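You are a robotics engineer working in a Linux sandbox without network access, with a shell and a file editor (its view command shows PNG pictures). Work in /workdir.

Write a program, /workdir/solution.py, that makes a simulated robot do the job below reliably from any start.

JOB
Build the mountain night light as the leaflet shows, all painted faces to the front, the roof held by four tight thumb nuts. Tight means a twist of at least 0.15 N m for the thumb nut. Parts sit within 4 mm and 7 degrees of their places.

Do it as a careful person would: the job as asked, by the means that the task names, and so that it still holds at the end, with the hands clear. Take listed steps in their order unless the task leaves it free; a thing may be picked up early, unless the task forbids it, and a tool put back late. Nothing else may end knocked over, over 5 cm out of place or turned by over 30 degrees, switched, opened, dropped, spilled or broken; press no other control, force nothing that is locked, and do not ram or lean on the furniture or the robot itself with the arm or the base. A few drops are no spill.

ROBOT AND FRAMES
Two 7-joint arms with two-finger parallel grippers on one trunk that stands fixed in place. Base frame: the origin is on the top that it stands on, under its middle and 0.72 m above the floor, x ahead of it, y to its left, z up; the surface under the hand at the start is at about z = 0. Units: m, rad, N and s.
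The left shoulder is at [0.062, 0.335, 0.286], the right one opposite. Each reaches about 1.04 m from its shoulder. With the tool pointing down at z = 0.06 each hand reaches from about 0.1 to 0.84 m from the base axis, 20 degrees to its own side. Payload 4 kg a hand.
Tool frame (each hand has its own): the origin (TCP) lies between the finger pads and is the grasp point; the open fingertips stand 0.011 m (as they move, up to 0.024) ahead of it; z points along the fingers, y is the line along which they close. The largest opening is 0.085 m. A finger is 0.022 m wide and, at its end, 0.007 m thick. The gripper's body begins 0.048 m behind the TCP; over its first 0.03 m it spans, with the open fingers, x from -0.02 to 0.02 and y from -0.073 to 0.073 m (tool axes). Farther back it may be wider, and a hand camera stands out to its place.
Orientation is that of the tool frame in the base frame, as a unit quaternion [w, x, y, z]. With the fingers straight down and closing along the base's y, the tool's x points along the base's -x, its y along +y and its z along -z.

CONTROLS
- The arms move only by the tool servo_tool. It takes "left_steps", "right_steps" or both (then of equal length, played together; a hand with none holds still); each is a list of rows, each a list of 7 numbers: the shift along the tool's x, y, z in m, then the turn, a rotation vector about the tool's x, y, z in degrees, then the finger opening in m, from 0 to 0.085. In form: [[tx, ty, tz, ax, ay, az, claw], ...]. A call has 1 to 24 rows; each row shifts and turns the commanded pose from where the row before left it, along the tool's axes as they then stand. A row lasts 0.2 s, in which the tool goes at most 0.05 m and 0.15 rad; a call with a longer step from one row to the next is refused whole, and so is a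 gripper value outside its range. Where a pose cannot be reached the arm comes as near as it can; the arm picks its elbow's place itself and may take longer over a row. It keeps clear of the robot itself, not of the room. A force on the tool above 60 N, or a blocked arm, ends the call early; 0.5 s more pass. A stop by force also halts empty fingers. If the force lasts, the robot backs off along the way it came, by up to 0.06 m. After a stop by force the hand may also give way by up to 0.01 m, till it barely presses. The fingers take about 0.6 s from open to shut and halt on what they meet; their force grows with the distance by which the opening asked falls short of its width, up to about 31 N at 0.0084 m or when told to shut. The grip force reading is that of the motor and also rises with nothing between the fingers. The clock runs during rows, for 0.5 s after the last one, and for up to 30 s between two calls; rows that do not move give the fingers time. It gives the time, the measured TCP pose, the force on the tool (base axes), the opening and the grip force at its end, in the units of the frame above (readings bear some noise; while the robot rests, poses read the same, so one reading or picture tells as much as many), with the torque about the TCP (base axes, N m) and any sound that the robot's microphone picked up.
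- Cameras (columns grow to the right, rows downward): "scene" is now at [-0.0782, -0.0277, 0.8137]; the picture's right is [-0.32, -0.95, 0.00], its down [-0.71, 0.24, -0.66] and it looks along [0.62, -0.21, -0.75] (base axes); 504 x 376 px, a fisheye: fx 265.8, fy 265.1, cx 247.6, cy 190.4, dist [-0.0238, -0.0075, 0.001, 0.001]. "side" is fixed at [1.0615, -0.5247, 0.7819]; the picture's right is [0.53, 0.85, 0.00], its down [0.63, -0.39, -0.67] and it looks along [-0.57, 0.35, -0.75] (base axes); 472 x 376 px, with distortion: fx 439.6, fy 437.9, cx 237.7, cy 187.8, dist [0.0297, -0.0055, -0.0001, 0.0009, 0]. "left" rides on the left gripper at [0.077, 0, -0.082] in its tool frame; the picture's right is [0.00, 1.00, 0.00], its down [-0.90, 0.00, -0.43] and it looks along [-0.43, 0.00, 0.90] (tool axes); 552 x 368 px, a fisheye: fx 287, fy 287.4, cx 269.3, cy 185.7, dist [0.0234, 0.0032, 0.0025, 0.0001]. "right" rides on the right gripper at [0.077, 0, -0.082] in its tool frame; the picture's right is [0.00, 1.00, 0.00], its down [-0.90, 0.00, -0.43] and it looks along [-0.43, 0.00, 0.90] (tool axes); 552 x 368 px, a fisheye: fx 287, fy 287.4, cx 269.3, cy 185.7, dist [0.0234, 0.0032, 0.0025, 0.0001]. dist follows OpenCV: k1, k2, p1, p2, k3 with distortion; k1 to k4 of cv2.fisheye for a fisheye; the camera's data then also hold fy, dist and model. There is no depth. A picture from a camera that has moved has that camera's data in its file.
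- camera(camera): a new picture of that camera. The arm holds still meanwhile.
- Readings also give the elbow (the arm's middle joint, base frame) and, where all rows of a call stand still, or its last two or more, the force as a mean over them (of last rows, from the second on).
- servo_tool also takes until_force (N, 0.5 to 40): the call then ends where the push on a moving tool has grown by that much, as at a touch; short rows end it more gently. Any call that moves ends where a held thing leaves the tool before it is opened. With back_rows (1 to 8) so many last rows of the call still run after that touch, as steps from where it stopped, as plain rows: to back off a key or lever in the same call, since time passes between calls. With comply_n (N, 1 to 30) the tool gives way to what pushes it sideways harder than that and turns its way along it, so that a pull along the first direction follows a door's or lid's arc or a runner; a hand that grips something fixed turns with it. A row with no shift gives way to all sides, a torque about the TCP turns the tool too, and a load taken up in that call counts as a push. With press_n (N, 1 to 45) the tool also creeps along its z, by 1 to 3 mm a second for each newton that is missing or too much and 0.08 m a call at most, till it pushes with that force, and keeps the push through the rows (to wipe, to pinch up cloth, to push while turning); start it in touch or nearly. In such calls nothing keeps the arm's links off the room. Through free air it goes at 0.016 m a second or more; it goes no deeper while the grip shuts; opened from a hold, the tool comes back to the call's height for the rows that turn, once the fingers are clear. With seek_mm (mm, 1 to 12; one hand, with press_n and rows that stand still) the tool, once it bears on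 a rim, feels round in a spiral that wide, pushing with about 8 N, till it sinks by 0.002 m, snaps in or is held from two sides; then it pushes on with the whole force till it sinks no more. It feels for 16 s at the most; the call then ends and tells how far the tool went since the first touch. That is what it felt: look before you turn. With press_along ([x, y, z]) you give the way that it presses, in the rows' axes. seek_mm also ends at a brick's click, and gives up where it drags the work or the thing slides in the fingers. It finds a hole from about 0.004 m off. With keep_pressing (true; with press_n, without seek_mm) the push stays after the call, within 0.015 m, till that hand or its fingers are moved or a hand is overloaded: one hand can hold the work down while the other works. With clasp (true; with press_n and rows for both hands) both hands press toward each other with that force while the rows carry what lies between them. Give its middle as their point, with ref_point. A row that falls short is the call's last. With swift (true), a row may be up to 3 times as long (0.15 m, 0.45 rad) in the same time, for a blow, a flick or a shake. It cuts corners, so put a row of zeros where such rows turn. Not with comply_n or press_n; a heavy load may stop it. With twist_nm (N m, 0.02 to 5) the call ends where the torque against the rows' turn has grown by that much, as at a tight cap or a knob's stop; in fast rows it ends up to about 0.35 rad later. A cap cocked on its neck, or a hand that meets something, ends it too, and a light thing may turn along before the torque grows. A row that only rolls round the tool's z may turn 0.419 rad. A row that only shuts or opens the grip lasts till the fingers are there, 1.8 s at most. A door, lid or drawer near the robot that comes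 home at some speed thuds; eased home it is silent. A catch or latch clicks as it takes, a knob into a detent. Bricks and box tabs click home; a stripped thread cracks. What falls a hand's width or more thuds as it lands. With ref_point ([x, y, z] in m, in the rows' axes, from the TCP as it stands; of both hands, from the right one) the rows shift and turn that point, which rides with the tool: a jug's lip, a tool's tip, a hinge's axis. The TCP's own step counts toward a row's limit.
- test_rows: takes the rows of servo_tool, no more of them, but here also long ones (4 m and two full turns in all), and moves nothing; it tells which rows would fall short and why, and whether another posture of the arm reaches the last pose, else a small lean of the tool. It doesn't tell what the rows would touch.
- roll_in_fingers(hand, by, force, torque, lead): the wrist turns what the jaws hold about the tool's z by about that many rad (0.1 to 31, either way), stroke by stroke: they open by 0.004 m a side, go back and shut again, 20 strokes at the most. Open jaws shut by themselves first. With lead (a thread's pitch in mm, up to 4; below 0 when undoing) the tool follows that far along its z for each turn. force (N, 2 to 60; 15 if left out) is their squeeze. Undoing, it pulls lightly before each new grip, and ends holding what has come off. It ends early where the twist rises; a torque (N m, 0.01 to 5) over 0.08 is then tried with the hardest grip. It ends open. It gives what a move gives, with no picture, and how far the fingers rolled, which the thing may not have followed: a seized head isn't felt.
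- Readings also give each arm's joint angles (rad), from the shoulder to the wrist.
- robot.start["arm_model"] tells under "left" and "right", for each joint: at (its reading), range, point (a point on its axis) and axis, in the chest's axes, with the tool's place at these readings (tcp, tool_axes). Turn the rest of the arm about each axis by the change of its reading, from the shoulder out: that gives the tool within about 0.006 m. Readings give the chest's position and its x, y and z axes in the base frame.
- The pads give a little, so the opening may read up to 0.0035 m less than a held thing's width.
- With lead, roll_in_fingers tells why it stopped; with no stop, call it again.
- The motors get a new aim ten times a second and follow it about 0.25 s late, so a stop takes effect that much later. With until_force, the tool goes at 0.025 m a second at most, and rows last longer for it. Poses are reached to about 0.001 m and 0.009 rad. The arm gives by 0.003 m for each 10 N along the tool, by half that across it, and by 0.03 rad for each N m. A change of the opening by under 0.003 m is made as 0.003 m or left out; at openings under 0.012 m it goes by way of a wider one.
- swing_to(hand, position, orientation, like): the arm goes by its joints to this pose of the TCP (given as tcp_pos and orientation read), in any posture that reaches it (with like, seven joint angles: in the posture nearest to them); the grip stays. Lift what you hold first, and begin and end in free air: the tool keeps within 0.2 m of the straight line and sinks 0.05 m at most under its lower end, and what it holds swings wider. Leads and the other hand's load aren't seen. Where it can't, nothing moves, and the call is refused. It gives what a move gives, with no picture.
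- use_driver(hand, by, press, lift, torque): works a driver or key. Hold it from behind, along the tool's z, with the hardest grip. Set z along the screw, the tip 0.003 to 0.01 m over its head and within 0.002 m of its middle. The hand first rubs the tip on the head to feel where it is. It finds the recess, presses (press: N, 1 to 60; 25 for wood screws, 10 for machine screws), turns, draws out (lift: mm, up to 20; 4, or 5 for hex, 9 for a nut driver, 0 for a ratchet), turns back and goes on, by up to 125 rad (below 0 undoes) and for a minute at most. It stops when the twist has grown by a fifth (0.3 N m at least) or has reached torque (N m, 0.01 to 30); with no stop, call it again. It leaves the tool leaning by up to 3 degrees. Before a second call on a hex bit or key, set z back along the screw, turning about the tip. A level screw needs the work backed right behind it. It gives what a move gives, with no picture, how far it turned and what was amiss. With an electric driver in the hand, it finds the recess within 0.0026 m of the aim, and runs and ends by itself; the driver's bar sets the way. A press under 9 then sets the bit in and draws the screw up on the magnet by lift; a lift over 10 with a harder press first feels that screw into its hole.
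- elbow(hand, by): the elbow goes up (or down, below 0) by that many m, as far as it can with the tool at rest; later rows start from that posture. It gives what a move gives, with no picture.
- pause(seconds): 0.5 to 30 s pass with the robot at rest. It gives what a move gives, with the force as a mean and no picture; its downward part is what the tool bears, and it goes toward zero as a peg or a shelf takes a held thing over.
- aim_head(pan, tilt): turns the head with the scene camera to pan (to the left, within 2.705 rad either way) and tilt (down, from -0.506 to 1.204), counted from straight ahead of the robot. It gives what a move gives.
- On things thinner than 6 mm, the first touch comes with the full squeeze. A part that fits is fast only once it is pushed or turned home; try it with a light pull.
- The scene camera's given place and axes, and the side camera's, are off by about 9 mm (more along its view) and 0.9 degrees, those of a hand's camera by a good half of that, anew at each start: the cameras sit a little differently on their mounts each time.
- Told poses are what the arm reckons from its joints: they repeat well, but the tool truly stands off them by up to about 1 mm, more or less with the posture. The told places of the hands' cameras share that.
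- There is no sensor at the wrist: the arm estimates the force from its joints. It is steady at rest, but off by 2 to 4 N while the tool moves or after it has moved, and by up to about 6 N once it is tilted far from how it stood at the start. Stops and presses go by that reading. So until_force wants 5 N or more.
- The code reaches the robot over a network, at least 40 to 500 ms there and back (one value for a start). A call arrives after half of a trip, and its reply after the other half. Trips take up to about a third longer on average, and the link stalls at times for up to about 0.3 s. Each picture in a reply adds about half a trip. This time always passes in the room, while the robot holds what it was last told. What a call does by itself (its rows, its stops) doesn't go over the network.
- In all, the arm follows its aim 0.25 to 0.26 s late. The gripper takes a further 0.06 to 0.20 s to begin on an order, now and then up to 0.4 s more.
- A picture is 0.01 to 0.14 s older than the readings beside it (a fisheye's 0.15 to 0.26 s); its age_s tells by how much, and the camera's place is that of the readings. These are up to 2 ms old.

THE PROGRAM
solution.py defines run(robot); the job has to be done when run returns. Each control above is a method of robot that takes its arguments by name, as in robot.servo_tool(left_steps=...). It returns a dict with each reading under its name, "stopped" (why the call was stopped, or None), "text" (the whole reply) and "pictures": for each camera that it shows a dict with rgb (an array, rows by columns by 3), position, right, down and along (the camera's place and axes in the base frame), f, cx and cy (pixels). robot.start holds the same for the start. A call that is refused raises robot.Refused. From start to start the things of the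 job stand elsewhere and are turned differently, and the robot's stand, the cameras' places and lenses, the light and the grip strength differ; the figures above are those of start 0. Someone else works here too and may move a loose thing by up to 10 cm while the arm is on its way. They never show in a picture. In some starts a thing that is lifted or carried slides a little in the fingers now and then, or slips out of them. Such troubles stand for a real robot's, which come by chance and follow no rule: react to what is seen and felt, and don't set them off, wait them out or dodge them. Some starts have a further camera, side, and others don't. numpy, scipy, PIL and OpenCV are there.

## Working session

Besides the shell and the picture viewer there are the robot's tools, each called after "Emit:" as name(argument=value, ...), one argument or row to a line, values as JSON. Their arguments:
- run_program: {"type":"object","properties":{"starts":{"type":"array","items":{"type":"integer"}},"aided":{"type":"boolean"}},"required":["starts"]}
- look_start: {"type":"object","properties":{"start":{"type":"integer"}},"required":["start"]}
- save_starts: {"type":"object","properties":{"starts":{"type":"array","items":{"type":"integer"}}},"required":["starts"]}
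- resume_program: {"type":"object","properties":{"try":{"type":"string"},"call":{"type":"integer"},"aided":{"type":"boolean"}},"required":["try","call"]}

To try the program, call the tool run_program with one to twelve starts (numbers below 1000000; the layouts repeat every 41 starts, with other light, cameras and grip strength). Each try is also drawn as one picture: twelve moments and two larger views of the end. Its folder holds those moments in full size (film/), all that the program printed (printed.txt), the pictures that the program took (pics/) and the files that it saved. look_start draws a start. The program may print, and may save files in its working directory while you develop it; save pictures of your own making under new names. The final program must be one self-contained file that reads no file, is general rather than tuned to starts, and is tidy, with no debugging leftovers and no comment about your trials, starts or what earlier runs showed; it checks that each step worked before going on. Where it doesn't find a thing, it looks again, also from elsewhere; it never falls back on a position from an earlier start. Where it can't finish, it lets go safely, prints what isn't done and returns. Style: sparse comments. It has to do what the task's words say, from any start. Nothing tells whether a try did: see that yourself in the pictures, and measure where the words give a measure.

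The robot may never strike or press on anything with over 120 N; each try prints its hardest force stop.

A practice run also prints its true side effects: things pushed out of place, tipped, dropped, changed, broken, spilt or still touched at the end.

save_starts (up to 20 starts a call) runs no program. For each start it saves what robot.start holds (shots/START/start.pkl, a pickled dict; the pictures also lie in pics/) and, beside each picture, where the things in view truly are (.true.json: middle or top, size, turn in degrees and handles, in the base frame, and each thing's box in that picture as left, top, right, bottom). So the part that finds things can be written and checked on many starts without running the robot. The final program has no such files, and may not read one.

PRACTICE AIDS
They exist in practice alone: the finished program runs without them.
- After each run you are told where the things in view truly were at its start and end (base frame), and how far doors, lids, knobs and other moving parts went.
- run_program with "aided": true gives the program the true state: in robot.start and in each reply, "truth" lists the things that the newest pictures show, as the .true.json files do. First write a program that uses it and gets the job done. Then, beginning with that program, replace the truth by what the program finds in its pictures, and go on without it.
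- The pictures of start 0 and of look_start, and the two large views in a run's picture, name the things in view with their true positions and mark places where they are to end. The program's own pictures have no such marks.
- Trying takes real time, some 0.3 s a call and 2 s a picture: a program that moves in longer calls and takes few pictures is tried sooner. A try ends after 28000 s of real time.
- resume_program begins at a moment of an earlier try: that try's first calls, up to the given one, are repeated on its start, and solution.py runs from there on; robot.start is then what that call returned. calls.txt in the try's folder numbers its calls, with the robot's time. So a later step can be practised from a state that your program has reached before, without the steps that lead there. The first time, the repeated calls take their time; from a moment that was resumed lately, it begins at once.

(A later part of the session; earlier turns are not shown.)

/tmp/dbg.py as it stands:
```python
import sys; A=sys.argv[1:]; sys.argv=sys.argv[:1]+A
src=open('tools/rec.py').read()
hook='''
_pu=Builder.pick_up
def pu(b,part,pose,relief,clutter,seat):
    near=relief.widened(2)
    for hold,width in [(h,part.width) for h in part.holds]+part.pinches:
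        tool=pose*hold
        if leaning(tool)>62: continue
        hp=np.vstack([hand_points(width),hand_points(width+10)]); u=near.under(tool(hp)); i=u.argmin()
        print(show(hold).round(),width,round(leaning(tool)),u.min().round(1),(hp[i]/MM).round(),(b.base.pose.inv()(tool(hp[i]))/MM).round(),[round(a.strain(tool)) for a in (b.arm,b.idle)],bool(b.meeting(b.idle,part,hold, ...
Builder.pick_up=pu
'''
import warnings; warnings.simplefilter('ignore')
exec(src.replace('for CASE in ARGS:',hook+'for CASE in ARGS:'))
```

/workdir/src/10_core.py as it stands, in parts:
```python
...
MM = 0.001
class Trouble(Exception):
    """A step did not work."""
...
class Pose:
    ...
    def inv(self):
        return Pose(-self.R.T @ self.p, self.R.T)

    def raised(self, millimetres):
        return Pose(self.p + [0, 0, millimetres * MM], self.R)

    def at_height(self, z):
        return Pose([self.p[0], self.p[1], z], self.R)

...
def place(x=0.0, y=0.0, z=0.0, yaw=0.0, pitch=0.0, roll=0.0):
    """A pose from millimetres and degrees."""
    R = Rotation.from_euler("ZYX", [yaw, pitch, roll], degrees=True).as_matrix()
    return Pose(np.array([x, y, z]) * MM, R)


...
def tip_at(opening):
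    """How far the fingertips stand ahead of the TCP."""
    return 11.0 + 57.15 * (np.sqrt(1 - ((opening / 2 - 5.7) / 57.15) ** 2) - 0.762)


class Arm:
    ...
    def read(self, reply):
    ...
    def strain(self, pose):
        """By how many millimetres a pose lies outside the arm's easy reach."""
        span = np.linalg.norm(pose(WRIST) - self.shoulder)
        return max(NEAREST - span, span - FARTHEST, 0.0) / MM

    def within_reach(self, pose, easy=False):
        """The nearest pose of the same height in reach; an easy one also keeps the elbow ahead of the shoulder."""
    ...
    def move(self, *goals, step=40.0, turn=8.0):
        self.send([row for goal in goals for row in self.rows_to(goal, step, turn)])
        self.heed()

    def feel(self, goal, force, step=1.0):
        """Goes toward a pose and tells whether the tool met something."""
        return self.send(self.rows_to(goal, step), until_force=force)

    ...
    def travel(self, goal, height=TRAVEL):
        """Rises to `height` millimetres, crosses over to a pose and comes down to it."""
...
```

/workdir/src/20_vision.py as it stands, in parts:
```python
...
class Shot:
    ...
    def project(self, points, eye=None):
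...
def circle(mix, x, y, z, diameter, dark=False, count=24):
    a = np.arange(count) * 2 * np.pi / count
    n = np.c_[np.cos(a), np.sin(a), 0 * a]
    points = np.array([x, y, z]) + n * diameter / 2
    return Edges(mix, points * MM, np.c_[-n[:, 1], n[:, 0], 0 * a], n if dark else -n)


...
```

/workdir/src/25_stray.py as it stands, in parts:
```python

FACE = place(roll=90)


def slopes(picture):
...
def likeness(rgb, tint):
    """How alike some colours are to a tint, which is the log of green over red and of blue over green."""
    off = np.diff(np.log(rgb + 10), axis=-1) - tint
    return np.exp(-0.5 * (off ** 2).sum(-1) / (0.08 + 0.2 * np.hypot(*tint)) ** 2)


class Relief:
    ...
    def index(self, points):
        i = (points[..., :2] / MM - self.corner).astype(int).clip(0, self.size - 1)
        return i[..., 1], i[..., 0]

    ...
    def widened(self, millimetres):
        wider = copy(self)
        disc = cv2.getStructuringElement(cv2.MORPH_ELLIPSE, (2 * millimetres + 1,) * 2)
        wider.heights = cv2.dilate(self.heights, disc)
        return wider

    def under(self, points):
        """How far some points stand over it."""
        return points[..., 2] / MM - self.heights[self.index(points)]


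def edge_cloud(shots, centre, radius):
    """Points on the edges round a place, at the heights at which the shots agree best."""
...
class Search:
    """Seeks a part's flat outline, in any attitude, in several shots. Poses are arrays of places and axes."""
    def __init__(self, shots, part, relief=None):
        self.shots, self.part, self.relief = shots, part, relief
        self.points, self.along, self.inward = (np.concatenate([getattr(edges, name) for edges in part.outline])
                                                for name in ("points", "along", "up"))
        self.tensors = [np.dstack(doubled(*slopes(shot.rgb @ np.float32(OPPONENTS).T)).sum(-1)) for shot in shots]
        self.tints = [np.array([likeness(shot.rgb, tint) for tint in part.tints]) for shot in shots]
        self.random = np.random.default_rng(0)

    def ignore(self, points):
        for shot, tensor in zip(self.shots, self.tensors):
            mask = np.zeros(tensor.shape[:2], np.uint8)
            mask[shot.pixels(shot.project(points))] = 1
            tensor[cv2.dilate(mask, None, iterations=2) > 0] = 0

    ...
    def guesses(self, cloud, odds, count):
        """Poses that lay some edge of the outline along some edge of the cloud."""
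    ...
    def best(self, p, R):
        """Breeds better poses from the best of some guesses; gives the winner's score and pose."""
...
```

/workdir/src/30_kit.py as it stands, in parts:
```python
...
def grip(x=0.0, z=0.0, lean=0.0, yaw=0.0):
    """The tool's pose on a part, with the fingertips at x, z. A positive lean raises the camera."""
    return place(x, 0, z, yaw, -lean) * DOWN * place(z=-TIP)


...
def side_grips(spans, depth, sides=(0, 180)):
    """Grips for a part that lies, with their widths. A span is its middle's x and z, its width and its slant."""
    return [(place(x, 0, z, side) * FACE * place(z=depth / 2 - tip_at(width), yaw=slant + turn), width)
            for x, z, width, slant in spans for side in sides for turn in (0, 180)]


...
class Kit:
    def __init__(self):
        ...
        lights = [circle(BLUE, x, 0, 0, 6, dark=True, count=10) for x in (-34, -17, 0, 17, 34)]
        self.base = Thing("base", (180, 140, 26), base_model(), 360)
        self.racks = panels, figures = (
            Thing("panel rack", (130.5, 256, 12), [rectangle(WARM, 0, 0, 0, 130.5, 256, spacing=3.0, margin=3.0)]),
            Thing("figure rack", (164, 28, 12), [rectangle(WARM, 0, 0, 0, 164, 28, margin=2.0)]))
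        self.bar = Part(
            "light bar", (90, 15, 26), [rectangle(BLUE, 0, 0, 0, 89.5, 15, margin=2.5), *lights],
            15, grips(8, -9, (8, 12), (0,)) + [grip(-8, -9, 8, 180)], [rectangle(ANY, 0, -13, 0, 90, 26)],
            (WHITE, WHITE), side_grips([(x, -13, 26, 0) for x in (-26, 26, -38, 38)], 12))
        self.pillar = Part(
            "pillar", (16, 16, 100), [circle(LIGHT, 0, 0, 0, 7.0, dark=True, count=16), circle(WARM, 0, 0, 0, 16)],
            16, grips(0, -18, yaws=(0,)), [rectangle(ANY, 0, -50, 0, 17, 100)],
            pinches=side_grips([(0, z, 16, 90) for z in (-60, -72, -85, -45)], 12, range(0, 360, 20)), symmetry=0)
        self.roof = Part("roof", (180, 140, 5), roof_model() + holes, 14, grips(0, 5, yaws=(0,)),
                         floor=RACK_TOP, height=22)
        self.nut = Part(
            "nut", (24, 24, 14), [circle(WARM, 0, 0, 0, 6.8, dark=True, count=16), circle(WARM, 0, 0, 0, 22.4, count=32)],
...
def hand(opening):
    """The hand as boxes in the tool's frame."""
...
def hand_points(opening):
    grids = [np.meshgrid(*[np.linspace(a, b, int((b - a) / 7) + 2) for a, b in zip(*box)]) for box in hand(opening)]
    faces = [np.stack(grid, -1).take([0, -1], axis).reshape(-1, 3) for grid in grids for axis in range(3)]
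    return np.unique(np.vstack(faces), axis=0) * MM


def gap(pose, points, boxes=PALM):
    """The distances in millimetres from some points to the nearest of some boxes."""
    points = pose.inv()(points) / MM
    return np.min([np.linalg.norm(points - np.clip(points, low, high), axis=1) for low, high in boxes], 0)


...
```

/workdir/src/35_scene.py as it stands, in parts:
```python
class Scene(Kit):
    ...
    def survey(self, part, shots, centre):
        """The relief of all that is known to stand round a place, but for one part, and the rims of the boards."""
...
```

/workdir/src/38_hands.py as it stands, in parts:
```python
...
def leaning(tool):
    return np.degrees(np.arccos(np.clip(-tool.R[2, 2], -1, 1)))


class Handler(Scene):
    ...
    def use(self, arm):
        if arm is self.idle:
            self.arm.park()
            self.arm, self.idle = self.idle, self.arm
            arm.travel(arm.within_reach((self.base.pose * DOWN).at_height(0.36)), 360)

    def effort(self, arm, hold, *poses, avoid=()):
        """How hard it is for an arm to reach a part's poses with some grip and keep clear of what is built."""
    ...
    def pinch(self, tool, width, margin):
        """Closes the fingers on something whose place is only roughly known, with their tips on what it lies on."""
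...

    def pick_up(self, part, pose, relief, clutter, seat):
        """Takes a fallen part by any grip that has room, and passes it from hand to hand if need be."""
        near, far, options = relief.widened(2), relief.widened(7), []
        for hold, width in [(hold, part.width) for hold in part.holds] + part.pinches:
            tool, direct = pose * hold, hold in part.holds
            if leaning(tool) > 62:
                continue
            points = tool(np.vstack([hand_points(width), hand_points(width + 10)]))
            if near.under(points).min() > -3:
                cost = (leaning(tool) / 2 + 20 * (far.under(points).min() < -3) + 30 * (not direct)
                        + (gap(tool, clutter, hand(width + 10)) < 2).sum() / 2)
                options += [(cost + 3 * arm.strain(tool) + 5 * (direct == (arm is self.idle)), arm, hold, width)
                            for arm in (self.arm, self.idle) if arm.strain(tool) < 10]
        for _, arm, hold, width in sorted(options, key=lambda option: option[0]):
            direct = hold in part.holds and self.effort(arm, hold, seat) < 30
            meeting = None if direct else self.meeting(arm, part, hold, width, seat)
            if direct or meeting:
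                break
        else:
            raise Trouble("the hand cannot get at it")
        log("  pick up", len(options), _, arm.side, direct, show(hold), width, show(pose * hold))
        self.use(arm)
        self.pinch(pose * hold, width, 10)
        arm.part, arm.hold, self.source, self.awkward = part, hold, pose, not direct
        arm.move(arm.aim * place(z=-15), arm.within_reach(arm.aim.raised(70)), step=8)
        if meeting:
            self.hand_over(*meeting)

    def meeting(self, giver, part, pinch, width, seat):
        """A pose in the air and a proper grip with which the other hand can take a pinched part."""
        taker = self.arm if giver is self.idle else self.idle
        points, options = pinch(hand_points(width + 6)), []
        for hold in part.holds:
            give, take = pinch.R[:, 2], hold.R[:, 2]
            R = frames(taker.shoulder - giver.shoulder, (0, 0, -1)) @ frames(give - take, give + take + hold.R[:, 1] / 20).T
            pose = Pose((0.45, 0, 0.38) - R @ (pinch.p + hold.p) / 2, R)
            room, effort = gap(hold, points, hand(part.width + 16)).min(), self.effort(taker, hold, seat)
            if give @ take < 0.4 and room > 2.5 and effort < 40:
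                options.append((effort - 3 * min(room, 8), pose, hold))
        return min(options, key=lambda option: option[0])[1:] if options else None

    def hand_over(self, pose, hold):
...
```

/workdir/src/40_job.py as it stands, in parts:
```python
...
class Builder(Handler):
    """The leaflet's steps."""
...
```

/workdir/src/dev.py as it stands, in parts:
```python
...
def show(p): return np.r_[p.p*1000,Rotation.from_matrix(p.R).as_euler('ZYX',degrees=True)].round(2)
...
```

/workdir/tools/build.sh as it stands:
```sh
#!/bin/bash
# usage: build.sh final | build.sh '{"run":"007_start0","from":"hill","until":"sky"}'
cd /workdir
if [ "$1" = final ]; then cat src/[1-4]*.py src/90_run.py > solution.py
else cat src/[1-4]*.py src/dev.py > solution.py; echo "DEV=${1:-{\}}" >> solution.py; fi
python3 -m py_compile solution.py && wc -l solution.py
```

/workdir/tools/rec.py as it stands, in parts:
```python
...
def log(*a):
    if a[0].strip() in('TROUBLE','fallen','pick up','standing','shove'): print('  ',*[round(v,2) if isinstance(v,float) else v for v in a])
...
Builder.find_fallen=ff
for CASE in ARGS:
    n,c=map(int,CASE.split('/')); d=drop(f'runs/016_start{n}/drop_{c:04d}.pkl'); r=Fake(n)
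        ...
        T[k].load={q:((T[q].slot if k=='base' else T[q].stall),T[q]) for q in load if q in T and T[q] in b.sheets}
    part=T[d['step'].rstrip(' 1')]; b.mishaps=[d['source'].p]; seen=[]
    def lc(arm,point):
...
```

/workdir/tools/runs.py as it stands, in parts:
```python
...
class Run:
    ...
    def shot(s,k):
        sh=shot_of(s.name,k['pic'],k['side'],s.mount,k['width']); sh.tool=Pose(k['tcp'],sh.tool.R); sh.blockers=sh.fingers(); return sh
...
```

```bash
cd /workdir && python3 - <<'E'
p='src/30_kit.py'; s=open(p).read()
s=s.replace('''    return [(place(x, 0, z, side) * FACE * place(z=depth / 2 - tip_at(width), yaw=slant + turn), width)
            for x, z, width, slant in spans for side in sides for turn in (0, 180)]''','''    return [(place(x, 0, z, side) * FACE * place(0, 0, depth / 2 - abs(lean) / 7, slant + turn, lean)
             * place(z=-tip_at(width)), width)
            for (x, z, width, slant), side, turn, lean in product(spans, sides, (0, 180), (0, 20, -20))]''')
open(p,'w').write(s)
E
sed -i 's/^Builder.pick_up=pu/    _pu(b,part,pose,relief,clutter,seat)\nBuilder.pick_up=pu/' /tmp/dbg.py; python3 /tmp/dbg.py 3/181 | cut -c1-150;  python3 -W ignore tools/rec.py 0/86 3/328
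```

```text
3/181 light bar
[-26. -18. -13. 180.   0.  90.] 26 5 -28.0 [-11. -31.  16.] [-16. 121. -28.] [0, 0] False
[ -18.  -20.  -13. -160.    0.   90.] 26 21 -29.4 [-11. -31.  16.] [-14. 121. -29.] [0, 0] False
[-34. -20. -13. 160.   0.  90.] 26 20 -29.0 [ 11. -31.  16.] [-40. 121. -29.] [0, 0] False
[-26. -18. -13.  -0.  -0. -90.] 26 5 -28.0 [11. 31. 16.] [-16. 121. -28.] [0, 0] False
[-34. -20. -13. -20.   0. -90.] 26 20 -29.0 [-11.  31.  16.] [-40. 121. -29.] [0, 0] False
[-18. -20. -13.  20.  -0. -90.] 26 21 -29.4 [11. 31. 16.] [-14. 121. -29.] [0, 0] False
[ 26. -18. -13. 180.   0.  90.] 26 5 -28.7 [-11. -31.  16.] [ 36. 121. -29.] [0, 0] False
[  34.  -20.  -13. -160.    0.   90.] 26 21 -30.1 [-11. -31.  16.] [ 38. 121. -30.] [0, 0] False
[ 18. -20. -13. 160.   0.  90.] 26 20 -29.7 [ 11. -31.  16.] [ 12. 121. -30.] [0, 0] False
[ 26. -18. -13.  -0.  -0. -90.] 26 5 -28.7 [11. 31. 16.] [ 36. 121. -29.] [0, 0] False
[ 18. -20. -13. -20.   0. -90.] 26 20 -29.7 [-11.  31.  16.] [ 12. 121. -30.] [0, 0] False
[ 34. -20. -13.  20.  -0. -90.] 26 21 -30.1 [11. 31. 16.] [ 38. 121. -30.] [0, 0] False
[-38. -18. -13. 180.   0.  90.] 26 5 -27.8 [-11. -31.  16.] [-28. 121. -28.] [0, 0] False
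[ -30.  -20.  -13. -160.    0.   90.] 26 21 -29.2 [-11. -31.  16.] [-26. 121. -29.] [0, 0] False
[-46. -20. -13. 160.   0.  90.] 26 20 -25.2 [  0. -31.  16.] [-42. 121. -25.] [0, 0] True
[-38. -18. -13.  -0.  -0. -90.] 26 5 -27.8 [11. 31. 16.] [-28. 121. -28.] [0, 0] False
[-46. -20. -13. -20.   0. -90.] 26 20 -25.2 [ 0. 31. 16.] [-42. 121. -25.] [0, 0] True
[-30. -20. -13.  20.  -0. -90.] 26 21 -29.2 [11. 31. 16.] [-26. 121. -29.] [0, 0] False
[ 38. -18. -13. 180.   0.  90.] 26 5 -28.8 [-11. -31.  16.] [ 48. 121. -29.] [0, 0] False
[  46.  -20.  -13. -160.    0.   90.] 26 21 -28.3 [ -6. -31.  16.] [ 44. 121. -28.] [0, 0] True
[ 30. -20. -13. 160.   0.  90.] 26 20 -29.9 [ 11. -31.  16.] [ 24. 121. -30.] [0, 0] False
[ 38. -18. -13.  -0.  -0. -90.] 26 5 -28.8 [11. 31. 16.] [ 48. 121. -29.] [0, 0] False
[ 30. -20. -13. -20.   0. -90.] 26 20 -29.9 [-11.  31.  16.] [ 24. 121. -30.] [0, 0] False
[ 46. -20. -13.  20.  -0. -90.] 26 21 -28.3 [ 6. 31. 16.] [ 44. 121. -28.] [0, 0] True
   TROUBLE the hand cannot get at it
   left 0 s 0 cpu {}
0/86 cabin
     standing 0.14 [ 0.   -0.89 -0.07  0.    0.    8.5 ]
     standing 0.07 [ 0.   -0.26 -0.01  0.    0.    2.5 ]
   TROUBLE the hand cannot get at it
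   right 0 s 0 cpu {}
3/328 pillar
   TROUBLE the hand cannot get at it
   left 0 s 0 cpu {}
```

```bash
cd /workdir && sed -i "s/b.mishaps=\[d\['source'\].p\]; seen=\[\]/b.mishaps=[d['source'].p]; seen=[]; part.spots=[]/" tools/rec.py; python3 /tmp/dbg.py 0/86 | cut -c1-150;  python3 /tmp/dbg.py 3/328 | sort -k10 -t']' | awk -F']' '{split($2,a," "); if (a[3]>-22) print}' | cut -c1-150; python3 -W ignore tools/rec.py 3/181
```

```text
0/86 cabin
     standing 0.14 [ 0.   -0.89 -0.07  0.    0.    8.5 ]
     standing 0.07 [ 0.   -0.26 -0.01  0.    0.    2.5 ]
[ -0. -22.  -1. -90. -90.   0.] 24 24 -41.9 [ 37.  19. -80.] [ 73. -56.  74.] [0, 0] True
[ -0. -24.  -9. -90. -70.   0.] 24 18 -9.5 [ -3. -48. -14.] [-11. -65.   6.] [0, 0] True
[ -0. -24.   7.  90. -70. 180.] 24 40 -79.0 [ 20.  10. -54.] [ 74. -59.  37.] [0, 0] False
[ -0. -22.  -1.  90.  90.   0.] 24 24 -43.7 [-43. -19. -80.] [ 78. -52.  72.] [0, 0] True
[  -0.  -24.    7.  -90.   70. -180.] 24 40 -79.0 [-20. -10. -54.] [ 74. -59.  37.] [0, 0] True
[ -0. -24.  -9.  90.  70.  -0.] 24 18 -9.5 [  3.  48. -14.] [-11. -65.   6.] [0, 0] True
[ -0. -22. -13. -90. -90.   0.] 20 24 -42.1 [ 50.  19. -80.] [ 74. -55.  74.] [0, 0] True
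[ -0. -24. -21. -90. -70.   0.] 20 18 -4.8 [ 14. -46. -13.] [ -7. -62.  11.] [0, 0] True
[ -0. -24.  -5.  90. -70. 180.] 20 40 -58.3 [ 20.  17. -73.] [ 74. -59.  58.] [0, 0] False
[ -0. -22. -13.  90.  90.   0.] 20 24 -42.0 [-50. -19. -80.] [ 73. -55.  74.] [0, 0] True
[  -0.  -24.   -5.  -90.   70. -180.] 20 40 -58.3 [-20. -17. -73.] [ 74. -59.  58.] [0, 0] True
[ -0. -24. -21.  90.  70.  -0.] 20 18 -4.8 [-14.  46. -13.] [ -7. -62.  11.] [0, 0] True
   TROUBLE the hand cannot get at it
   right 0 s 0 cpu {}
   TROUBLE the hand cannot get at it
   left 0 s 2 cpu {}
3/328 pillar
[   0.   20.  -37.   90.   70. -180.] 16 33 -14.9 [-20. -30. -21.] [  60. -121.    2.] [13, 0] True
[   7.   19.  -37. -110.  -70.  180.] 16 22 -7.8 [11. -8. 25.] [ 112. -103.  -20.] [46, 0] False
[   7.   19.  -52. -110.  -70.  180.] 16 22 -17.4 [-56.  25. -80.] [ 74. -58.  99.] [32, 0] True
[  0.  20. -37. -90. -70. 180.] 16 33 -14.9 [ 20.  30. -21.] [  60. -121.    2.] [13, 0] False
[  12.   14.  -45. -130.   90.    0.] 16 15 -12.0 [-11.  20.  24.] [ 121. -105.  -24.] [0, 30] True
[  13.   15.  -37. -130.  -70.  180.] 16 26 -12.9 [ 11. -20.  24.] [ 121. -105.  -25.] [90, 38] True
[  13.   15.  -52. -130.  -70.  180.] 16 26 -12.5 [ 11. -20.  24.] [123. -90. -25.] [77, 36] True
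[  16.    9.  -45. -150.   90.    0.] 16 35 -17.3 [-11.  20.  24.] [ 117. -105.  -29.] [54, 132] True
[  17.   10.  -37.   30.   70. -180.] 16 40 -18.1 [-11.  20.  24.] [ 116. -104.  -30.] [140, 134] True
[  17.   10.  -37. -150.  -70.  180.] 16 40 -18.1 [ 11. -20.  24.] [ 116. -104.  -30.] [140, 134] True
[  17.   10.  -52.   30.   70. -180.] 16 40 -17.8 [-11.  20.  24.] [118. -89. -30.] [127, 132] True
[  17.   10.  -52. -150.  -70.  180.] 16 40 -17.8 [ 11. -20.  24.] [118. -89. -30.] [127, 132] True
[  7.  19. -37.  70.  70. 180.] 16 22 -12.0 [ 70. -19. -80.] [ 79. -61. 104.] [46, 0] False
[  7.  19. -52.  70.  70. 180.] 16 22 -16.5 [ 57. -19. -80.] [ 80. -58.  99.] [32, 0] True
[ 12.  14. -45.  50. -90.   0.] 16 15 -12.0 [ 11. -20.  24.] [ 121. -105.  -24.] [0, 30] True
[ 13.  15. -37.  50.  70. 180.] 16 26 -12.9 [-11.  20.  24.] [ 121. -105.  -25.] [90, 38] True
[ 13.  15. -52.  50.  70. 180.] 16 26 -12.5 [-11.  20.  24.] [123. -90. -25.] [77, 36] True
[ 16.   9. -45.  30. -90.   0.] 16 35 -17.3 [ 11. -20.  24.] [ 117. -105.  -29.] [54, 132] True
3/181 light bar
   TROUBLE the hand cannot get at it
   left 0 s 0 cpu {}
```

```bash
cd /workdir && cat > /tmp/dbg2.py <<'E'
import sys; A=sys.argv[1:]; sys.argv=sys.argv[:1]+A
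src=open('tools/rec.py').read()
hook='''
TR={'10/86':(32,-127,-4),'3/87':(-65,-180,-26)}
def ff(b,part,shots,centre):
    relief,rims=b.survey(part,shots,centre); cloud=edge_cloud(shots,centre,150); cloud=cloud[relief.widened(2).under(cloud)>1.8]
    true=b.base.pose(np.array(TR[CASE])*MM); near=np.hypot(*(cloud-true).T[:2])<.025
    print(len(cloud),near.sum(),(true-centre)/MM, [t for t in d['truth'] if part.name in t['name']])
    s=Search(shots,part,relief); s.ignore(rims)
    sc,pose=s.best(*s.guesses(cloud,near*1.0+1e-9,20000)); print(sc,show(b.base.pose.inv()*pose))
    ims=[]
    for sh in shots:
        u,v=sh.project(true).astype(int); im=cv2.resize(cv2.getRectSubPix(sh.rgb.astype(np.uint8),(70,70),(float(u),float(v))),None,fx=4,fy=4,interpolation=cv2.INTER_CUBIC); raw=im.copy()
        for x,y in (sh.project((pose*FACE)(s.points))-[u,v]+35)*4: cv2.circle(im,(int(x),int(y)),1,(255,0,255),-1)
        for x,y in (sh.project(cloud[near])-[u,v]+35)*4: cv2.circle(im,(int(x),int(y)),1,(0,255,255),-1)
        ims.append(np.vstack([raw,im]))
    OUT.append(np.hstack(ims)); cv2.imwrite('view/d.png',np.vstack(OUT)[...,::-1])
    raise Trouble('x')
Builder.find_fallen=ff; OUT=[]
'''
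import warnings; warnings.simplefilter('ignore')
exec(src.replace('for CASE in ARGS:',hook+'for CASE in ARGS:'))
E
python3 /tmp/dbg2.py 10/86 3/87
```

```text
10/86 tent
     standing 0.11 [ 0.   -0.94 -0.07  0.    0.    9.  ]
     standing 0.06 [ 0.   -0.89 -0.07  0.    0.    8.5 ]
1429 212 [32.133  2.75  10.   ] [{'name': 'tent figure', 'centre': [0.57, -0.284, 0.03], 'size': [0.028, 0.004, 0.041], 'yaw': -174.0, 'tilt': 119, 'foot_top_z': [0.008, 0.053]}]
0.30580751343910767 [  21.79 -127.02    0.46 -169.82   60.04 -170.7 ]
   TROUBLE x
   right 0 s 10 cpu {}
3/87 pine
     standing 0.08 [ 0.   -0.26 -0.01  0.    0.    2.5 ]
     standing 0.04 [ 0.   -0.94 -0.07  0.    0.    9.  ]
1828 204 [ 29.021 -45.295 -12.   ] [{'name': 'pine figure', 'centre': [0.561, -0.175, 0.008], 'size': [0.018, 0.004, 0.054], 'yaw': -35.0, 'tilt': 107, 'foot_top_z': [-0.009, 0.024]}]
0.41069787020866555 [ -69.43 -166.07  -22.18  -61.37  -74.37  167.32]
   TROUBLE x
   left 0 s 10 cpu {}
```

View /workdir/view/d.png

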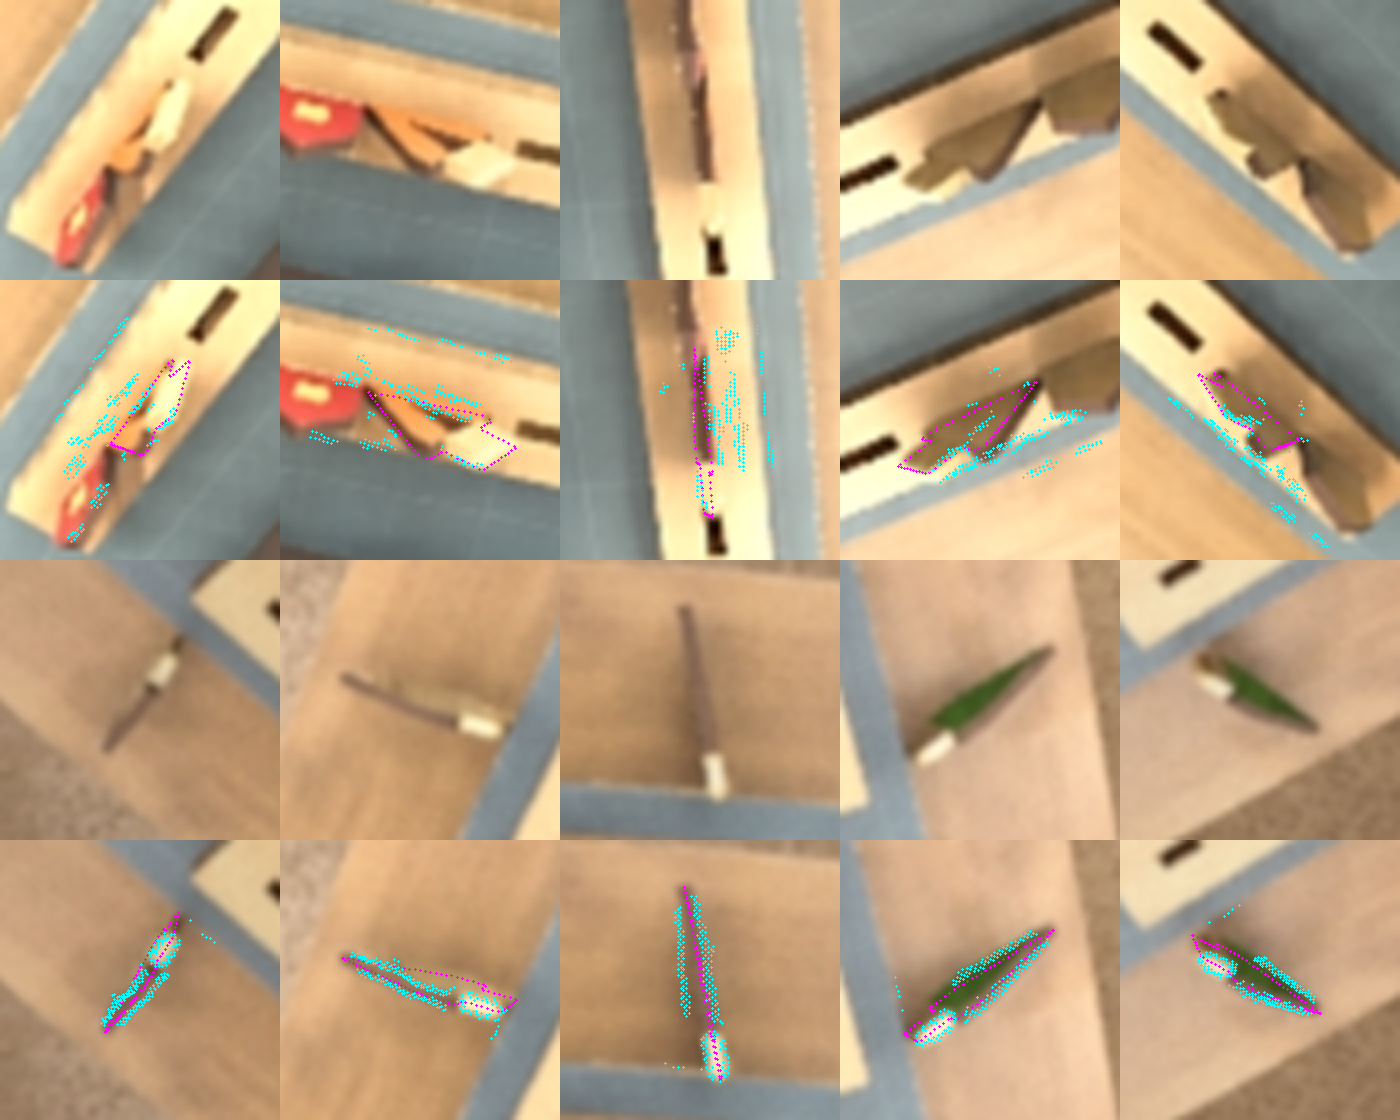

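```bash
cd /workdir && python3 - <<'E'
p='src/25_stray.py'; s=open(p).read()
s=s.replace('''        self.tints = [np.array([likeness(shot.rgb, tint) for tint in part.tints]) for shot in shots]
''','''        self.tints = np.array([[likeness(shot.rgb, tint) for tint in part.tints] for shot in shots])
        self.tints *= 1 + (self.tints.mean((0, 2, 3), keepdims=True) < RARE)
''').replace("FACE = place(roll=90)\n","FACE = place(roll=90)\nRARE = 0.1\n")
open(p,'w').write(s)
p='src/38_hands.py'; s=open(p).read()
old=s[s.index('    def pick_up('):s.index('    def meeting(')]
new='''    def plan_pinch(self, part, pose, relief, clutter, seat):
        """The arm, the grip and its width for a fallen part, and where to pass it on if that grip does not serve."""
        near, far, options = relief.widened(2), relief.widened(7), []
        for hold, width in [(hold, part.width) for hold in part.holds] + part.pinches:
            tool, direct = pose * hold, hold in part.holds
            if leaning(tool) > 62:
                continue
            points = tool(np.vstack([hand_points(width), hand_points(width + 10)]))
            if near.under(points).min() > -3:
                cost = (leaning(tool) / 2 + 20 * (far.under(points).min() < -3) + 30 * (not direct)
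                        + (gap(tool, clutter, hand(width + 10)) < 2).sum() / 2)
                options += [(cost + 3 * arm.strain(tool) + 5 * (direct == (arm is self.idle)), arm, hold, width)
                            for arm in (self.arm, self.idle) if arm.strain(tool) < 10]
        for _, arm, hold, width in sorted(options, key=lambda option: option[0]):
            direct = hold in part.holds and self.effort(arm, hold, seat) < 30
            meeting = None if direct else self.meeting(arm, part, hold, width, seat)
            if direct or meeting:
                log("  pick up", len(options), _, arm.side, direct, show(hold), width, show(pose * hold))
                return arm, hold, width, meeting
        return None

    def pick_up(self, part, pose, *setting):
        plan = self.plan_pinch(part, pose, *setting)
        if not plan:
            self.shove(part, pose, *setting)
            raise Trouble("the hand cannot get at it")
        arm, hold, width, meeting = plan
        self.use(arm)
        self.pinch(pose * hold, width, 10)
        arm.part, arm.hold, self.source, self.awkward = part, hold, pose, bool(meeting)
        arm.move(arm.aim * place(z=-15), arm.within_reach(arm.aim.raised(70)), step=8)
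        if meeting:
            self.hand_over(*meeting)

    def shove(self, part, pose, relief, *setting):
        """Pushes a fallen part with the shut fingers to the nearest place where they have room to take it."""
        body, near = (pose * FACE)(part.outline[0].points), relief.widened(3)
        for length, yaw in product((25, 50, 80), range(0, 360, 15)):
            line = place(*body.mean(0) / MM, self.base.pose.yaw + yaw)
            behind, way = line.inv()(body)[:, 0].min() / MM, line.R[:, 0] * length * MM
            shifts = np.linspace(0 * way, way, 9)[:, None]
            if relief.under(body + shifts).min() < min(relief.under(body).min(), 0) - 2:
                continue
            for arm, turn, lean in product((self.arm, self.idle), (90, -90), (0, 25, -25)):
                start = line * grip(behind - 12, -1, lean, turn)
                end = Pose(way) * start
                if (arm.strain(start) + arm.strain(end) < 5 and near.under(start(hand_points(0)) + shifts).min() > -4
                        and self.plan_pinch(part, Pose(0.7 * way) * pose, relief, *setting)):
                    log("  shove", arm.side, length, yaw, turn, lean)
                    self.use(arm)
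                    arm.claw = 0.0
                    arm.travel(start * place(z=-40))
                    arm.feel(start, 7, step=2)
                    arm.move(arm.aim.raised(1.5))
                    arm.feel(end.at_height(arm.aim.p[2]), 9, step=4)
                    arm.move(arm.aim * place(z=-40), step=10)
                    return

'''
s=s.replace(old,new); open(p,'w').write(s)
E
rm /tmp/ff_*; tools/build.sh; (python3 -W ignore tools/rec.py 0/86 3/181 10/86 3/87 11/181 4/151 0/211 > /tmp/a.txt 2>&1 &  python3 -W ignore tools/rec.py 3/328 19/183 7/191 11/212 19/234 2/233 > /tmp/b.txt 2>&1; wait); sleep 15; cat /tmp/a.txt /tmp/b.txt
```

```text
1688 solution.py
0/86 cabin
     standing 0.14 [ 0.   -0.89 -0.07  0.    0.    8.5 ]
     standing 0.08 [ 0.   -0.26 -0.01  0.    0.    2.5 ]
     fallen 0.75 [  31.63 -104.74  -15.42  -46.31  -19.65 -106.88] 1657
   TROUBLE the hand cannot get at it
   right 0 s 13 cpu {}
3/181 light bar
     fallen 0.52 [ -1.08 165.31 -24.87   0.16  -0.3  -82.72] 4295
     pick up 48 45.47 left False [ 46.25 -19.54 -13.    20.    -0.   -90.  ] 26 [ 426.23  182.89   27.1    42.86   19.53 -172.27]
     shove left 50 60 90 0
   TROUBLE the hand cannot get at it
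   left 18 s 15 cpu {'jump': 7, 'swivel': 42, 'j6': 77, '-j6': -46, '-j2': -35}
10/86 tent
     standing 0.11 [ 0.   -0.94 -0.07  0.    0.    9.  ]
     standing 0.06 [ 0.   -0.89 -0.07  0.    0.    8.5 ]
     fallen 0.37 [  17.08   17.56   13.17   52.77   62.82 -129.58] 1429
   TROUBLE looks elsewhere
   right 0 s 12 cpu {}
3/87 pine
     standing 0.08 [ 0.   -0.26 -0.01  0.    0.    2.5 ]
     standing 0.04 [ 0.   -0.94 -0.07  0.    0.    9.  ]
     fallen 0.52 [ -69.31 -166.3   -22.27  -66.67  -74.1   172.05] 1828
     pick up 18 39.95 right False [  18.8    0.    -0.8 -180.    90.     0. ] 4.0 [ 552.57 -169.07   30.02  145.16  -15.75 -177.74]
   left 87 s 12 cpu {'jump': 25, 'swivel': 48, 'j6': 116, '-j6': -53, '-j2': 12, 'SHORT': 2, 'flip': 'left'}
11/181 light bar
     fallen 0.7 [  0.59  77.34 -18.94 178.23   0.46 -89.56] 4106
   TROUBLE the hand cannot get at it
   left 0 s 12 cpu {}
4/151 light bar
     fallen 0.63 [ -4.34  73.38 -18.75 176.08   0.19 -88.56] 2664
   TROUBLE the hand cannot get at it
   right 0 s 12 cpu {}
0/211 sky
     standing 0.47 [ 0.   -0.94 -0.07  0.    0.    9.  ]
   right 41 s 0 cpu {'jump': 10, 'swivel': 19, 'j6': 98, '-j6': -32, '-j2': 3, 'flip': 'right'}
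3/328 pillar
     fallen 0.66 [112.01 -38.27 -14.41  -6.67 -22.9  -90.78] 2796
     pick up 2 79.32 left False [ 12.81 -15.27 -76.6  130.   -70.   180.  ] 16 [ 662.86  -26.51   39.6   129.21   19.79 -161.79]
     shove left 25 270 90 -25
   TROUBLE the hand cannot get at it
   left 12 s 13 cpu {'jump': 5, 'swivel': 21, 'j6': 99, '-j6': -78, '-j2': -47}
19/183 light bar
     fallen 0.64 [ -2.66  73.68 -18.16  -3.45  -0.49  86.55] 5361
   TROUBLE the hand cannot get at it
   right 0 s 13 cpu {}
7/191 light bar
     fallen 0.72 [ -0.74  78.03 -21.23  -2.58  -0.53  92.54] 4499
   TROUBLE the hand cannot get at it
   left 0 s 12 cpu {}
11/212 sky
     standing 0.61 [ 0.    0.84 -0.06  0.    0.   -8.  ]
   left 39 s 0 cpu {'jump': 9, 'swivel': 28, 'j6': 96, '-j6': -48, '-j2': -15}
19/234 left screen
     standing 0.45 [ 0.   -0.78 -0.05  0.    0.    7.5 ]
   right 43 s 0 cpu {'jump': 8, 'swivel': 32, 'j6': 101, '-j6': -31, '-j2': 3, 'flip': 'right'}
2/233 left screen
     standing 0.11 [ 0.   -0.52 -0.02 -0.    0.    5.  ]
     standing 0.1 [ 0.    0.16 -0.    0.    0.   -1.5 ]
     fallen 0.73 [-242.76   70.05  -11.83   -1.93   -0.01   90.1 ] 2067
     pick up 52 33.55 right False [ 39.5  22.6  32.   90.  -90.    0. ] 10.5 [ 269.3  -133.25   44.71  -51.12    0.1  -179.99]
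   left 78 s 13 cpu {'jump': 15, 'swivel': 37, 'j6': 103, '-j6': -17, '-j2': 12, 'flip': 'right'}
```

```bash
cd /workdir && sed -i 's/product((25, 50, 80), range/product((25, 50, 85, 125), range/; s/Pose(0.7 \* way)/Pose(0.85 * way)/' src/38_hands.py && sed -i 's/for x in (-26, 26, -38, 38)\], 12))/for x in (-30, 30, -38, 38)], 6))/' src/30_kit.py && tools/build.sh && python3 -W ignore tools/rec.py 0/86 3/181 11/181 4/151 19/183 7/191; STEP=rec python3 -W ignore tools/rec.py 3/87
```

```text
1688 solution.py
0/86 cabin
     standing 0.14 [ 0.   -0.89 -0.07  0.    0.    8.5 ]
     standing 0.08 [ 0.   -0.26 -0.01  0.    0.    2.5 ]
   TROUBLE the hand cannot get at it
   right 0 s 0 cpu {}
3/181 light bar
     pick up 36 40.76 right False [-38.25 -22.54 -13.   160.     0.    90.  ] 26 [ 364.33  114.48   29.64 -142.43   20.13  172.24]
     shove left 25 60 90 0
   TROUBLE the hand cannot get at it
   left 17 s 0 cpu {'jump': 7, 'swivel': 42, 'j6': 77, '-j6': -48, '-j2': -35}
11/181 light bar
   TROUBLE the hand cannot get at it
   left 0 s 1 cpu {}
4/151 light bar
     pick up 4 64.93 right False [-46.25 -22.54 -13.   160.     0.    90.  ] 26 [580.22 -47.48  37.61  -1.41  19.8  178.47]
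     shove right 85 0 90 -25
   TROUBLE the hand cannot get at it
   right 17 s 0 cpu {'jump': 5, 'swivel': 7, 'j6': 86, '-j6': -64, '-j2': -38}
19/183 light bar
     pick up 4 64.9 right False [ 46.25  22.54 -13.   -20.     0.    90.  ] 26 [563.18 -80.9   37.95  -3.29  19.47 176.34]
     shove right 85 0 90 -25
   TROUBLE the hand cannot get at it
   right 17 s 0 cpu {'jump': 4, 'swivel': 9, 'j6': 83, '-j6': -61, '-j2': -33}
7/191 light bar
   TROUBLE the hand cannot get at it
   left 0 s 1 cpu {}
3/87 pine
     standing 0.08 [ 0.   -0.26 -0.01  0.    0.    2.5 ]
     standing 0.04 [ 0.   -0.94 -0.07  0.    0.    9.  ]
     pick up 18 39.95 right False [  18.8    0.    -0.8 -180.    90.     0. ] 4.0 [ 552.57 -169.07   30.02  145.16  -15.75 -177.74]
left 17 [380. 560. 400.  80.   0. 180.] [-30.  11.   7.  77.  -1.  92. -43.] -2 
right 16 [ 495.    5.  360.   40.    0. -180.] [ 25.  37. -32.  48.  19.  98.  -8.] -24 
right 17 [ 570. -178.   97.  145.  -16. -178.] [-12.  62. -54.  68.  34.  79. 109.] -47 
right 2 [ 561. -173.   64.  145.  -16. -178.] [  7.  53.  -8.  73.  -4.  67. 134.] -8 
right 19 [ 552. -169.   28.  145.  -16. -178.] [  8.  55.  -8.  76.  -4.  62. 134.] -8 
right 1 [ 552. -169.   28.  145.  -16. -178.] [  8.  55.  -8.  76.  -4.  62. 134.] -8 
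right 3 [ 552. -169.   28.  145.  -16. -178.] [  8.  55.  -8.  76.  -4.  62. 134.] -8 
right 9 [ 552. -169.   98.  145.  -16. -178.] [  8.  49.  -9.  73.  -4.  70. 133.] -8 
right 24 [ 498.  -91.  380.   22.   18. -174.] [  9.  40. -39.  35.  13. 115. -17.] -32 BAD
right 15 [ 450.  -22.  371.  -87.   47. -177.] [-30.  23. -58.  96. -28.  53. -98.] -25 BAD
left 22 [ 447.   75.  438.  -92.  -47. -177.] [  5.   9.   2.  90. -48.  79.  96.] 0 
left 2 [ 448.   49.  414.  -92.  -47. -177.] [  8.  11.   0.  93. -49.  73.  96.] 0 
left 19 [ 450.   22.  389.  -92.  -47. -177.] [ 11.  12.  -1.  96. -50.  67.  97.] 1 
left 1 [ 450.   22.  389.  -92.  -47. -177.] [ 11.  12.  -1.  96. -50.  67.  97.] 1 
left 3 [ 450.   22.  389.  -92.  -47. -177.] [ 11.  12.  -1.  96. -50.  67.  97.] 1 
right 3 [ 450.  -22.  371.  -87.   47. -177.] [ -6.  15. -22.  97. -45.  62. -84.] -7 
right 4 [ 450.  -37.  385.  -87.   47. -177.] [ -7.  14. -22.  96. -45.  65. -84.] -7 
right 3 [ 448. -103.  446.  -87.   47. -177.] [-15.  11. -18.  88. -44.  81. -85.] -5 
right 12 [ 380. -560.  400.  -80.    0. -180.] [-37.  11.  -2.  77.   0.  92. -44.] -1 
left 12 [ 496.    5.  228. -170.   -4. -180.] [ 32.  38.  -5.  68.   0.  78. 134.] 4 
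right 15 [ 513. -102.  305.  -80.   40.  180.] [ -8.  29. -19.  83. -33.  73. -77.] -11 
left 1 [ 496.    5.  228. -170.   -4. -180.] [ 32.  38.  -5.  68.   0.  78. 134.] 4 
left 2 [ 526.   10.  288. -170.   -4. -180.] [ 31.  39.  -5.  53.   0.  90. 136.] 4 
left 2 [ 467.   -0.  268. -170.   -4. -180.] [ 34.  33.  -5.  68.  -0.  81. 131.] 4 
right 15 [ 380. -560.  400.  -80.   -0.  180.] [-37.  11.  -2.  77.   0.  92. -45.] -1 
left 24 [484. -47. 233.  17.  -4. 180.] [ 63.  40.  40.  69. -22.  76. -43.] -26 
left 3 [486. -53. 228.  40.  -4. 180.] [ 65.  44.  45.  66. -26.  80. -65.] -32 
left 1 [486. -53. 228.  40.  -4. 180.] [ 65.  44.  45.  66. -26.  80. -65.] -32 
left 6 [486. -53. 112.  40.  -4. 180.] [ 65.  50.  42.  76. -30.  64. -62.] -31 
left 24 [486. -53.  88.  40.  -4. 180.] [ 65.  52.  41.  78. -31.  61. -61.] -31 
left 12 [ 486.  -53.   76.   40.   -4. -180.] [ 65.  53.  40.  78. -32.  60. -61.] -31 
   left 87 s 1 cpu {'jump': 25, 'swivel': 48, 'j6': 116, '-j6': -53, '-j2': 12, 'SHORT': 2, 'flip': 'left'}
```

```bash
cd /workdir && sed -i 's/bool(b.meeting(b.idle,part,hold,width,seat)))/[bool(b.meeting(a,part,hold,width,seat)) for a in (b.arm,b.idle)])/' /tmp/dbg.py; python3 /tmp/dbg.py 3/181 | cut -c1-150 | grep True; cat > /tmp/dbg3.py <<'E'
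import sys; A=sys.argv[1:]; sys.argv=sys.argv[:1]+A
src=open('tools/rec.py').read()
hook='''
def shove(self, part, pose, relief, *setting):
    body, near = (pose * FACE)(part.outline[0].points), relief.widened(3)
    print(relief.under(body).min())
    for length, yaw in product((85,125), (0,180)):
        line = place(*body.mean(0) / MM, self.base.pose.yaw + yaw)
        behind, way = line.inv()(body)[:, 0].min() / MM, line.R[:, 0] * length * MM
        shifts = np.linspace(0 * way, way, 9)[:, None]
        print(length,yaw,relief.under(body + shifts).min(),bool(self.plan_pinch(part, Pose(0.85 * way) * pose, relief, *setting)))
        for turn, lean in product((90, -90), (0, 25, -25)):
            start = line * grip(behind - 12, -1, lean, turn); end = Pose(way) * start
            P=(start(hand_points(0)) + shifts).reshape(-1,3); u=near.under(P)
            print('    ',turn,lean,[round(arm.strain(start) + arm.strain(end)) for arm in (self.arm,self.idle)],u.min().round(),(self.base.pose.inv()(P[u.argmin()])/MM).round())
Builder.shove=shove
'''
import warnings; warnings.simplefilter('ignore')
exec(src.replace('for CASE in ARGS:',hook+'for CASE in ARGS:'))
E
python3 /tmp/dbg3.py 11/181 0/86 | grep -v "pick up"
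```

```text
[-38. -23. -13. 160.   0.  90.] 26 22 -7.1 [ 11. -20.  24.] [-41. 133. -33.] [0, 0] [True, True]
[-38. -23. -13. -20.   0. -90.] 26 22 -7.1 [-11.  20.  24.] [-41. 133. -33.] [0, 0] [True, True]
[  38.  -23.  -13. -160.    0.   90.] 26 21 -6.7 [-11. -20.  24.] [ 39. 134. -33.] [0, 0] [True, True]
[ 38. -23. -13.  20.  -0. -90.] 26 21 -6.7 [11. 20. 24.] [ 39. 134. -33.] [0, 0] [True, True]
[-46. -23. -13. 160.   0.  90.] 26 22 -7.1 [ 11. -20.  24.] [-49. 133. -33.] [0, 0] [True, True]
[-46. -23. -13. -20.   0. -90.] 26 22 -7.1 [-11.  20.  24.] [-49. 133. -33.] [0, 0] [True, True]
[  46.  -23.  -13. -160.    0.   90.] 26 21 -6.6 [-11. -20.  24.] [ 47. 134. -33.] [0, 0] [True, True]
[ 46. -23. -13.  20.  -0. -90.] 26 21 -6.6 [11. 20. 24.] [ 47. 134. -33.] [0, 0] [True, True]
11/181 light bar
6.505245370712597
85 0 -9.796880261114365 True
     90 0 [0, 0] -32.0 [-75.  53.  84.]
     90 25 [0, 0] -110.0 [-80.  56.   6.]
     90 -25 [0, 0] 1.0 [-63. 100. -25.]
     -90 0 [0, 0] -32.0 [-75.  53.  84.]
     -90 25 [0, 0] -6.0 [-75.  59. 110.]
     -90 -25 [0, 0] -110.0 [-73.  56.   6.]
85 180 6.505245370712597 False
     90 0 [0, 0] -32.0 [77. 53. 84.]
     90 25 [0, 0] -6.0 [ 77.  59. 110.]
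     90 -25 [0, 0] -110.0 [82. 56.  6.]
     -90 0 [0, 0] -32.0 [77. 53. 84.]
     -90 25 [0, 0] -110.0 [75. 56.  6.]
     -90 -25 [0, 0] 1.0 [ 52. 100. -25.]
125 0 -10.112446280159045 False
     90 0 [0, 0] -32.0 [-75.  53.  84.]
     90 25 [0, 0] -110.0 [-80.  56.   6.]
     90 -25 [0, 0] 1.0 [-63. 100. -25.]
     -90 0 [0, 0] -32.0 [-75.  53.  84.]
     -90 25 [0, 0] -6.0 [-75.  59. 110.]
     -90 -25 [0, 0] -110.0 [81. 56.  6.]
125 180 6.505245370712597 False
     90 0 [0, 0] -32.0 [77. 53. 84.]
     90 25 [0, 0] -6.0 [ 77.  59. 110.]
     90 -25 [0, 0] -110.0 [82. 56.  6.]
     -90 0 [0, 0] -32.0 [77. 53. 84.]
     -90 25 [0, 0] -110.0 [-79.  56.   6.]
     -90 -25 [0, 0] 1.0 [ 52. 100. -25.]
   TROUBLE the hand cannot get at it
   left 0 s 0 cpu {}
0/86 cabin
     standing 0.14 [ 0.   -0.89 -0.07  0.    0.    8.5 ]
     standing 0.08 [ 0.   -0.26 -0.01  0.    0.    2.5 ]
2.6723125830280203
85 0 -10.702877551112213 False
     90 0 [0, 138] -30.0 [ 77. -57.  86.]
     90 25 [0, 366] -15.0 [  -1. -122.    1.]
     90 -25 [0, 0] -102.0 [ 78. -63.  14.]
     -90 0 [0, 138] -30.0 [ 73. -57.  86.]
     -90 25 [0, 0] -102.0 [ 78. -63.  14.]
     -90 -25 [0, 366] -15.0 [  12. -122.    1.]
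85 180 1.3840220300983646 False
     90 0 [0, 110] -30.0 [ 80. -57.  86.]
     90 25 [0, 0] -102.0 [ 76. -63.  14.]
     90 -25 [0, 342] -19.0 [ -49. -129.    9.]
     -90 0 [0, 110] -30.0 [ 73. -57.  86.]
     -90 25 [0, 342] -19.0 [ -49. -129.    9.]
     -90 -25 [0, 0] -102.0 [ 76. -63.  14.]
125 0 -10.702877551112213 False
     90 0 [0, 164] -30.0 [ 74. -57.  86.]
     90 25 [0, 389] -15.0 [  -1. -122.    1.]
     90 -25 [0, 20] -102.0 [ 76. -63.  14.]
     -90 0 [0, 164] -30.0 [ 77. -57.  86.]
     -90 25 [0, 20] -102.0 [ 76. -63.  14.]
     -90 -25 [0, 389] -15.0 [  12. -122.    1.]
125 180 1.3840220300983646 False
     90 0 [0, 89] -30.0 [ 80. -57.  86.]
     90 25 [0, 0] -102.0 [-79. -63.  14.]
     90 -25 [0, 323] -27.0 [ -49. -122.    1.]
     -90 0 [0, 89] -30.0 [ 73. -57.  86.]
     -90 25 [0, 323] -27.0 [ -49. -122.    1.]
     -90 -25 [0, 0] -102.0 [-79. -63.  14.]
   TROUBLE the hand cannot get at it
   right 0 s 0 cpu {}
```

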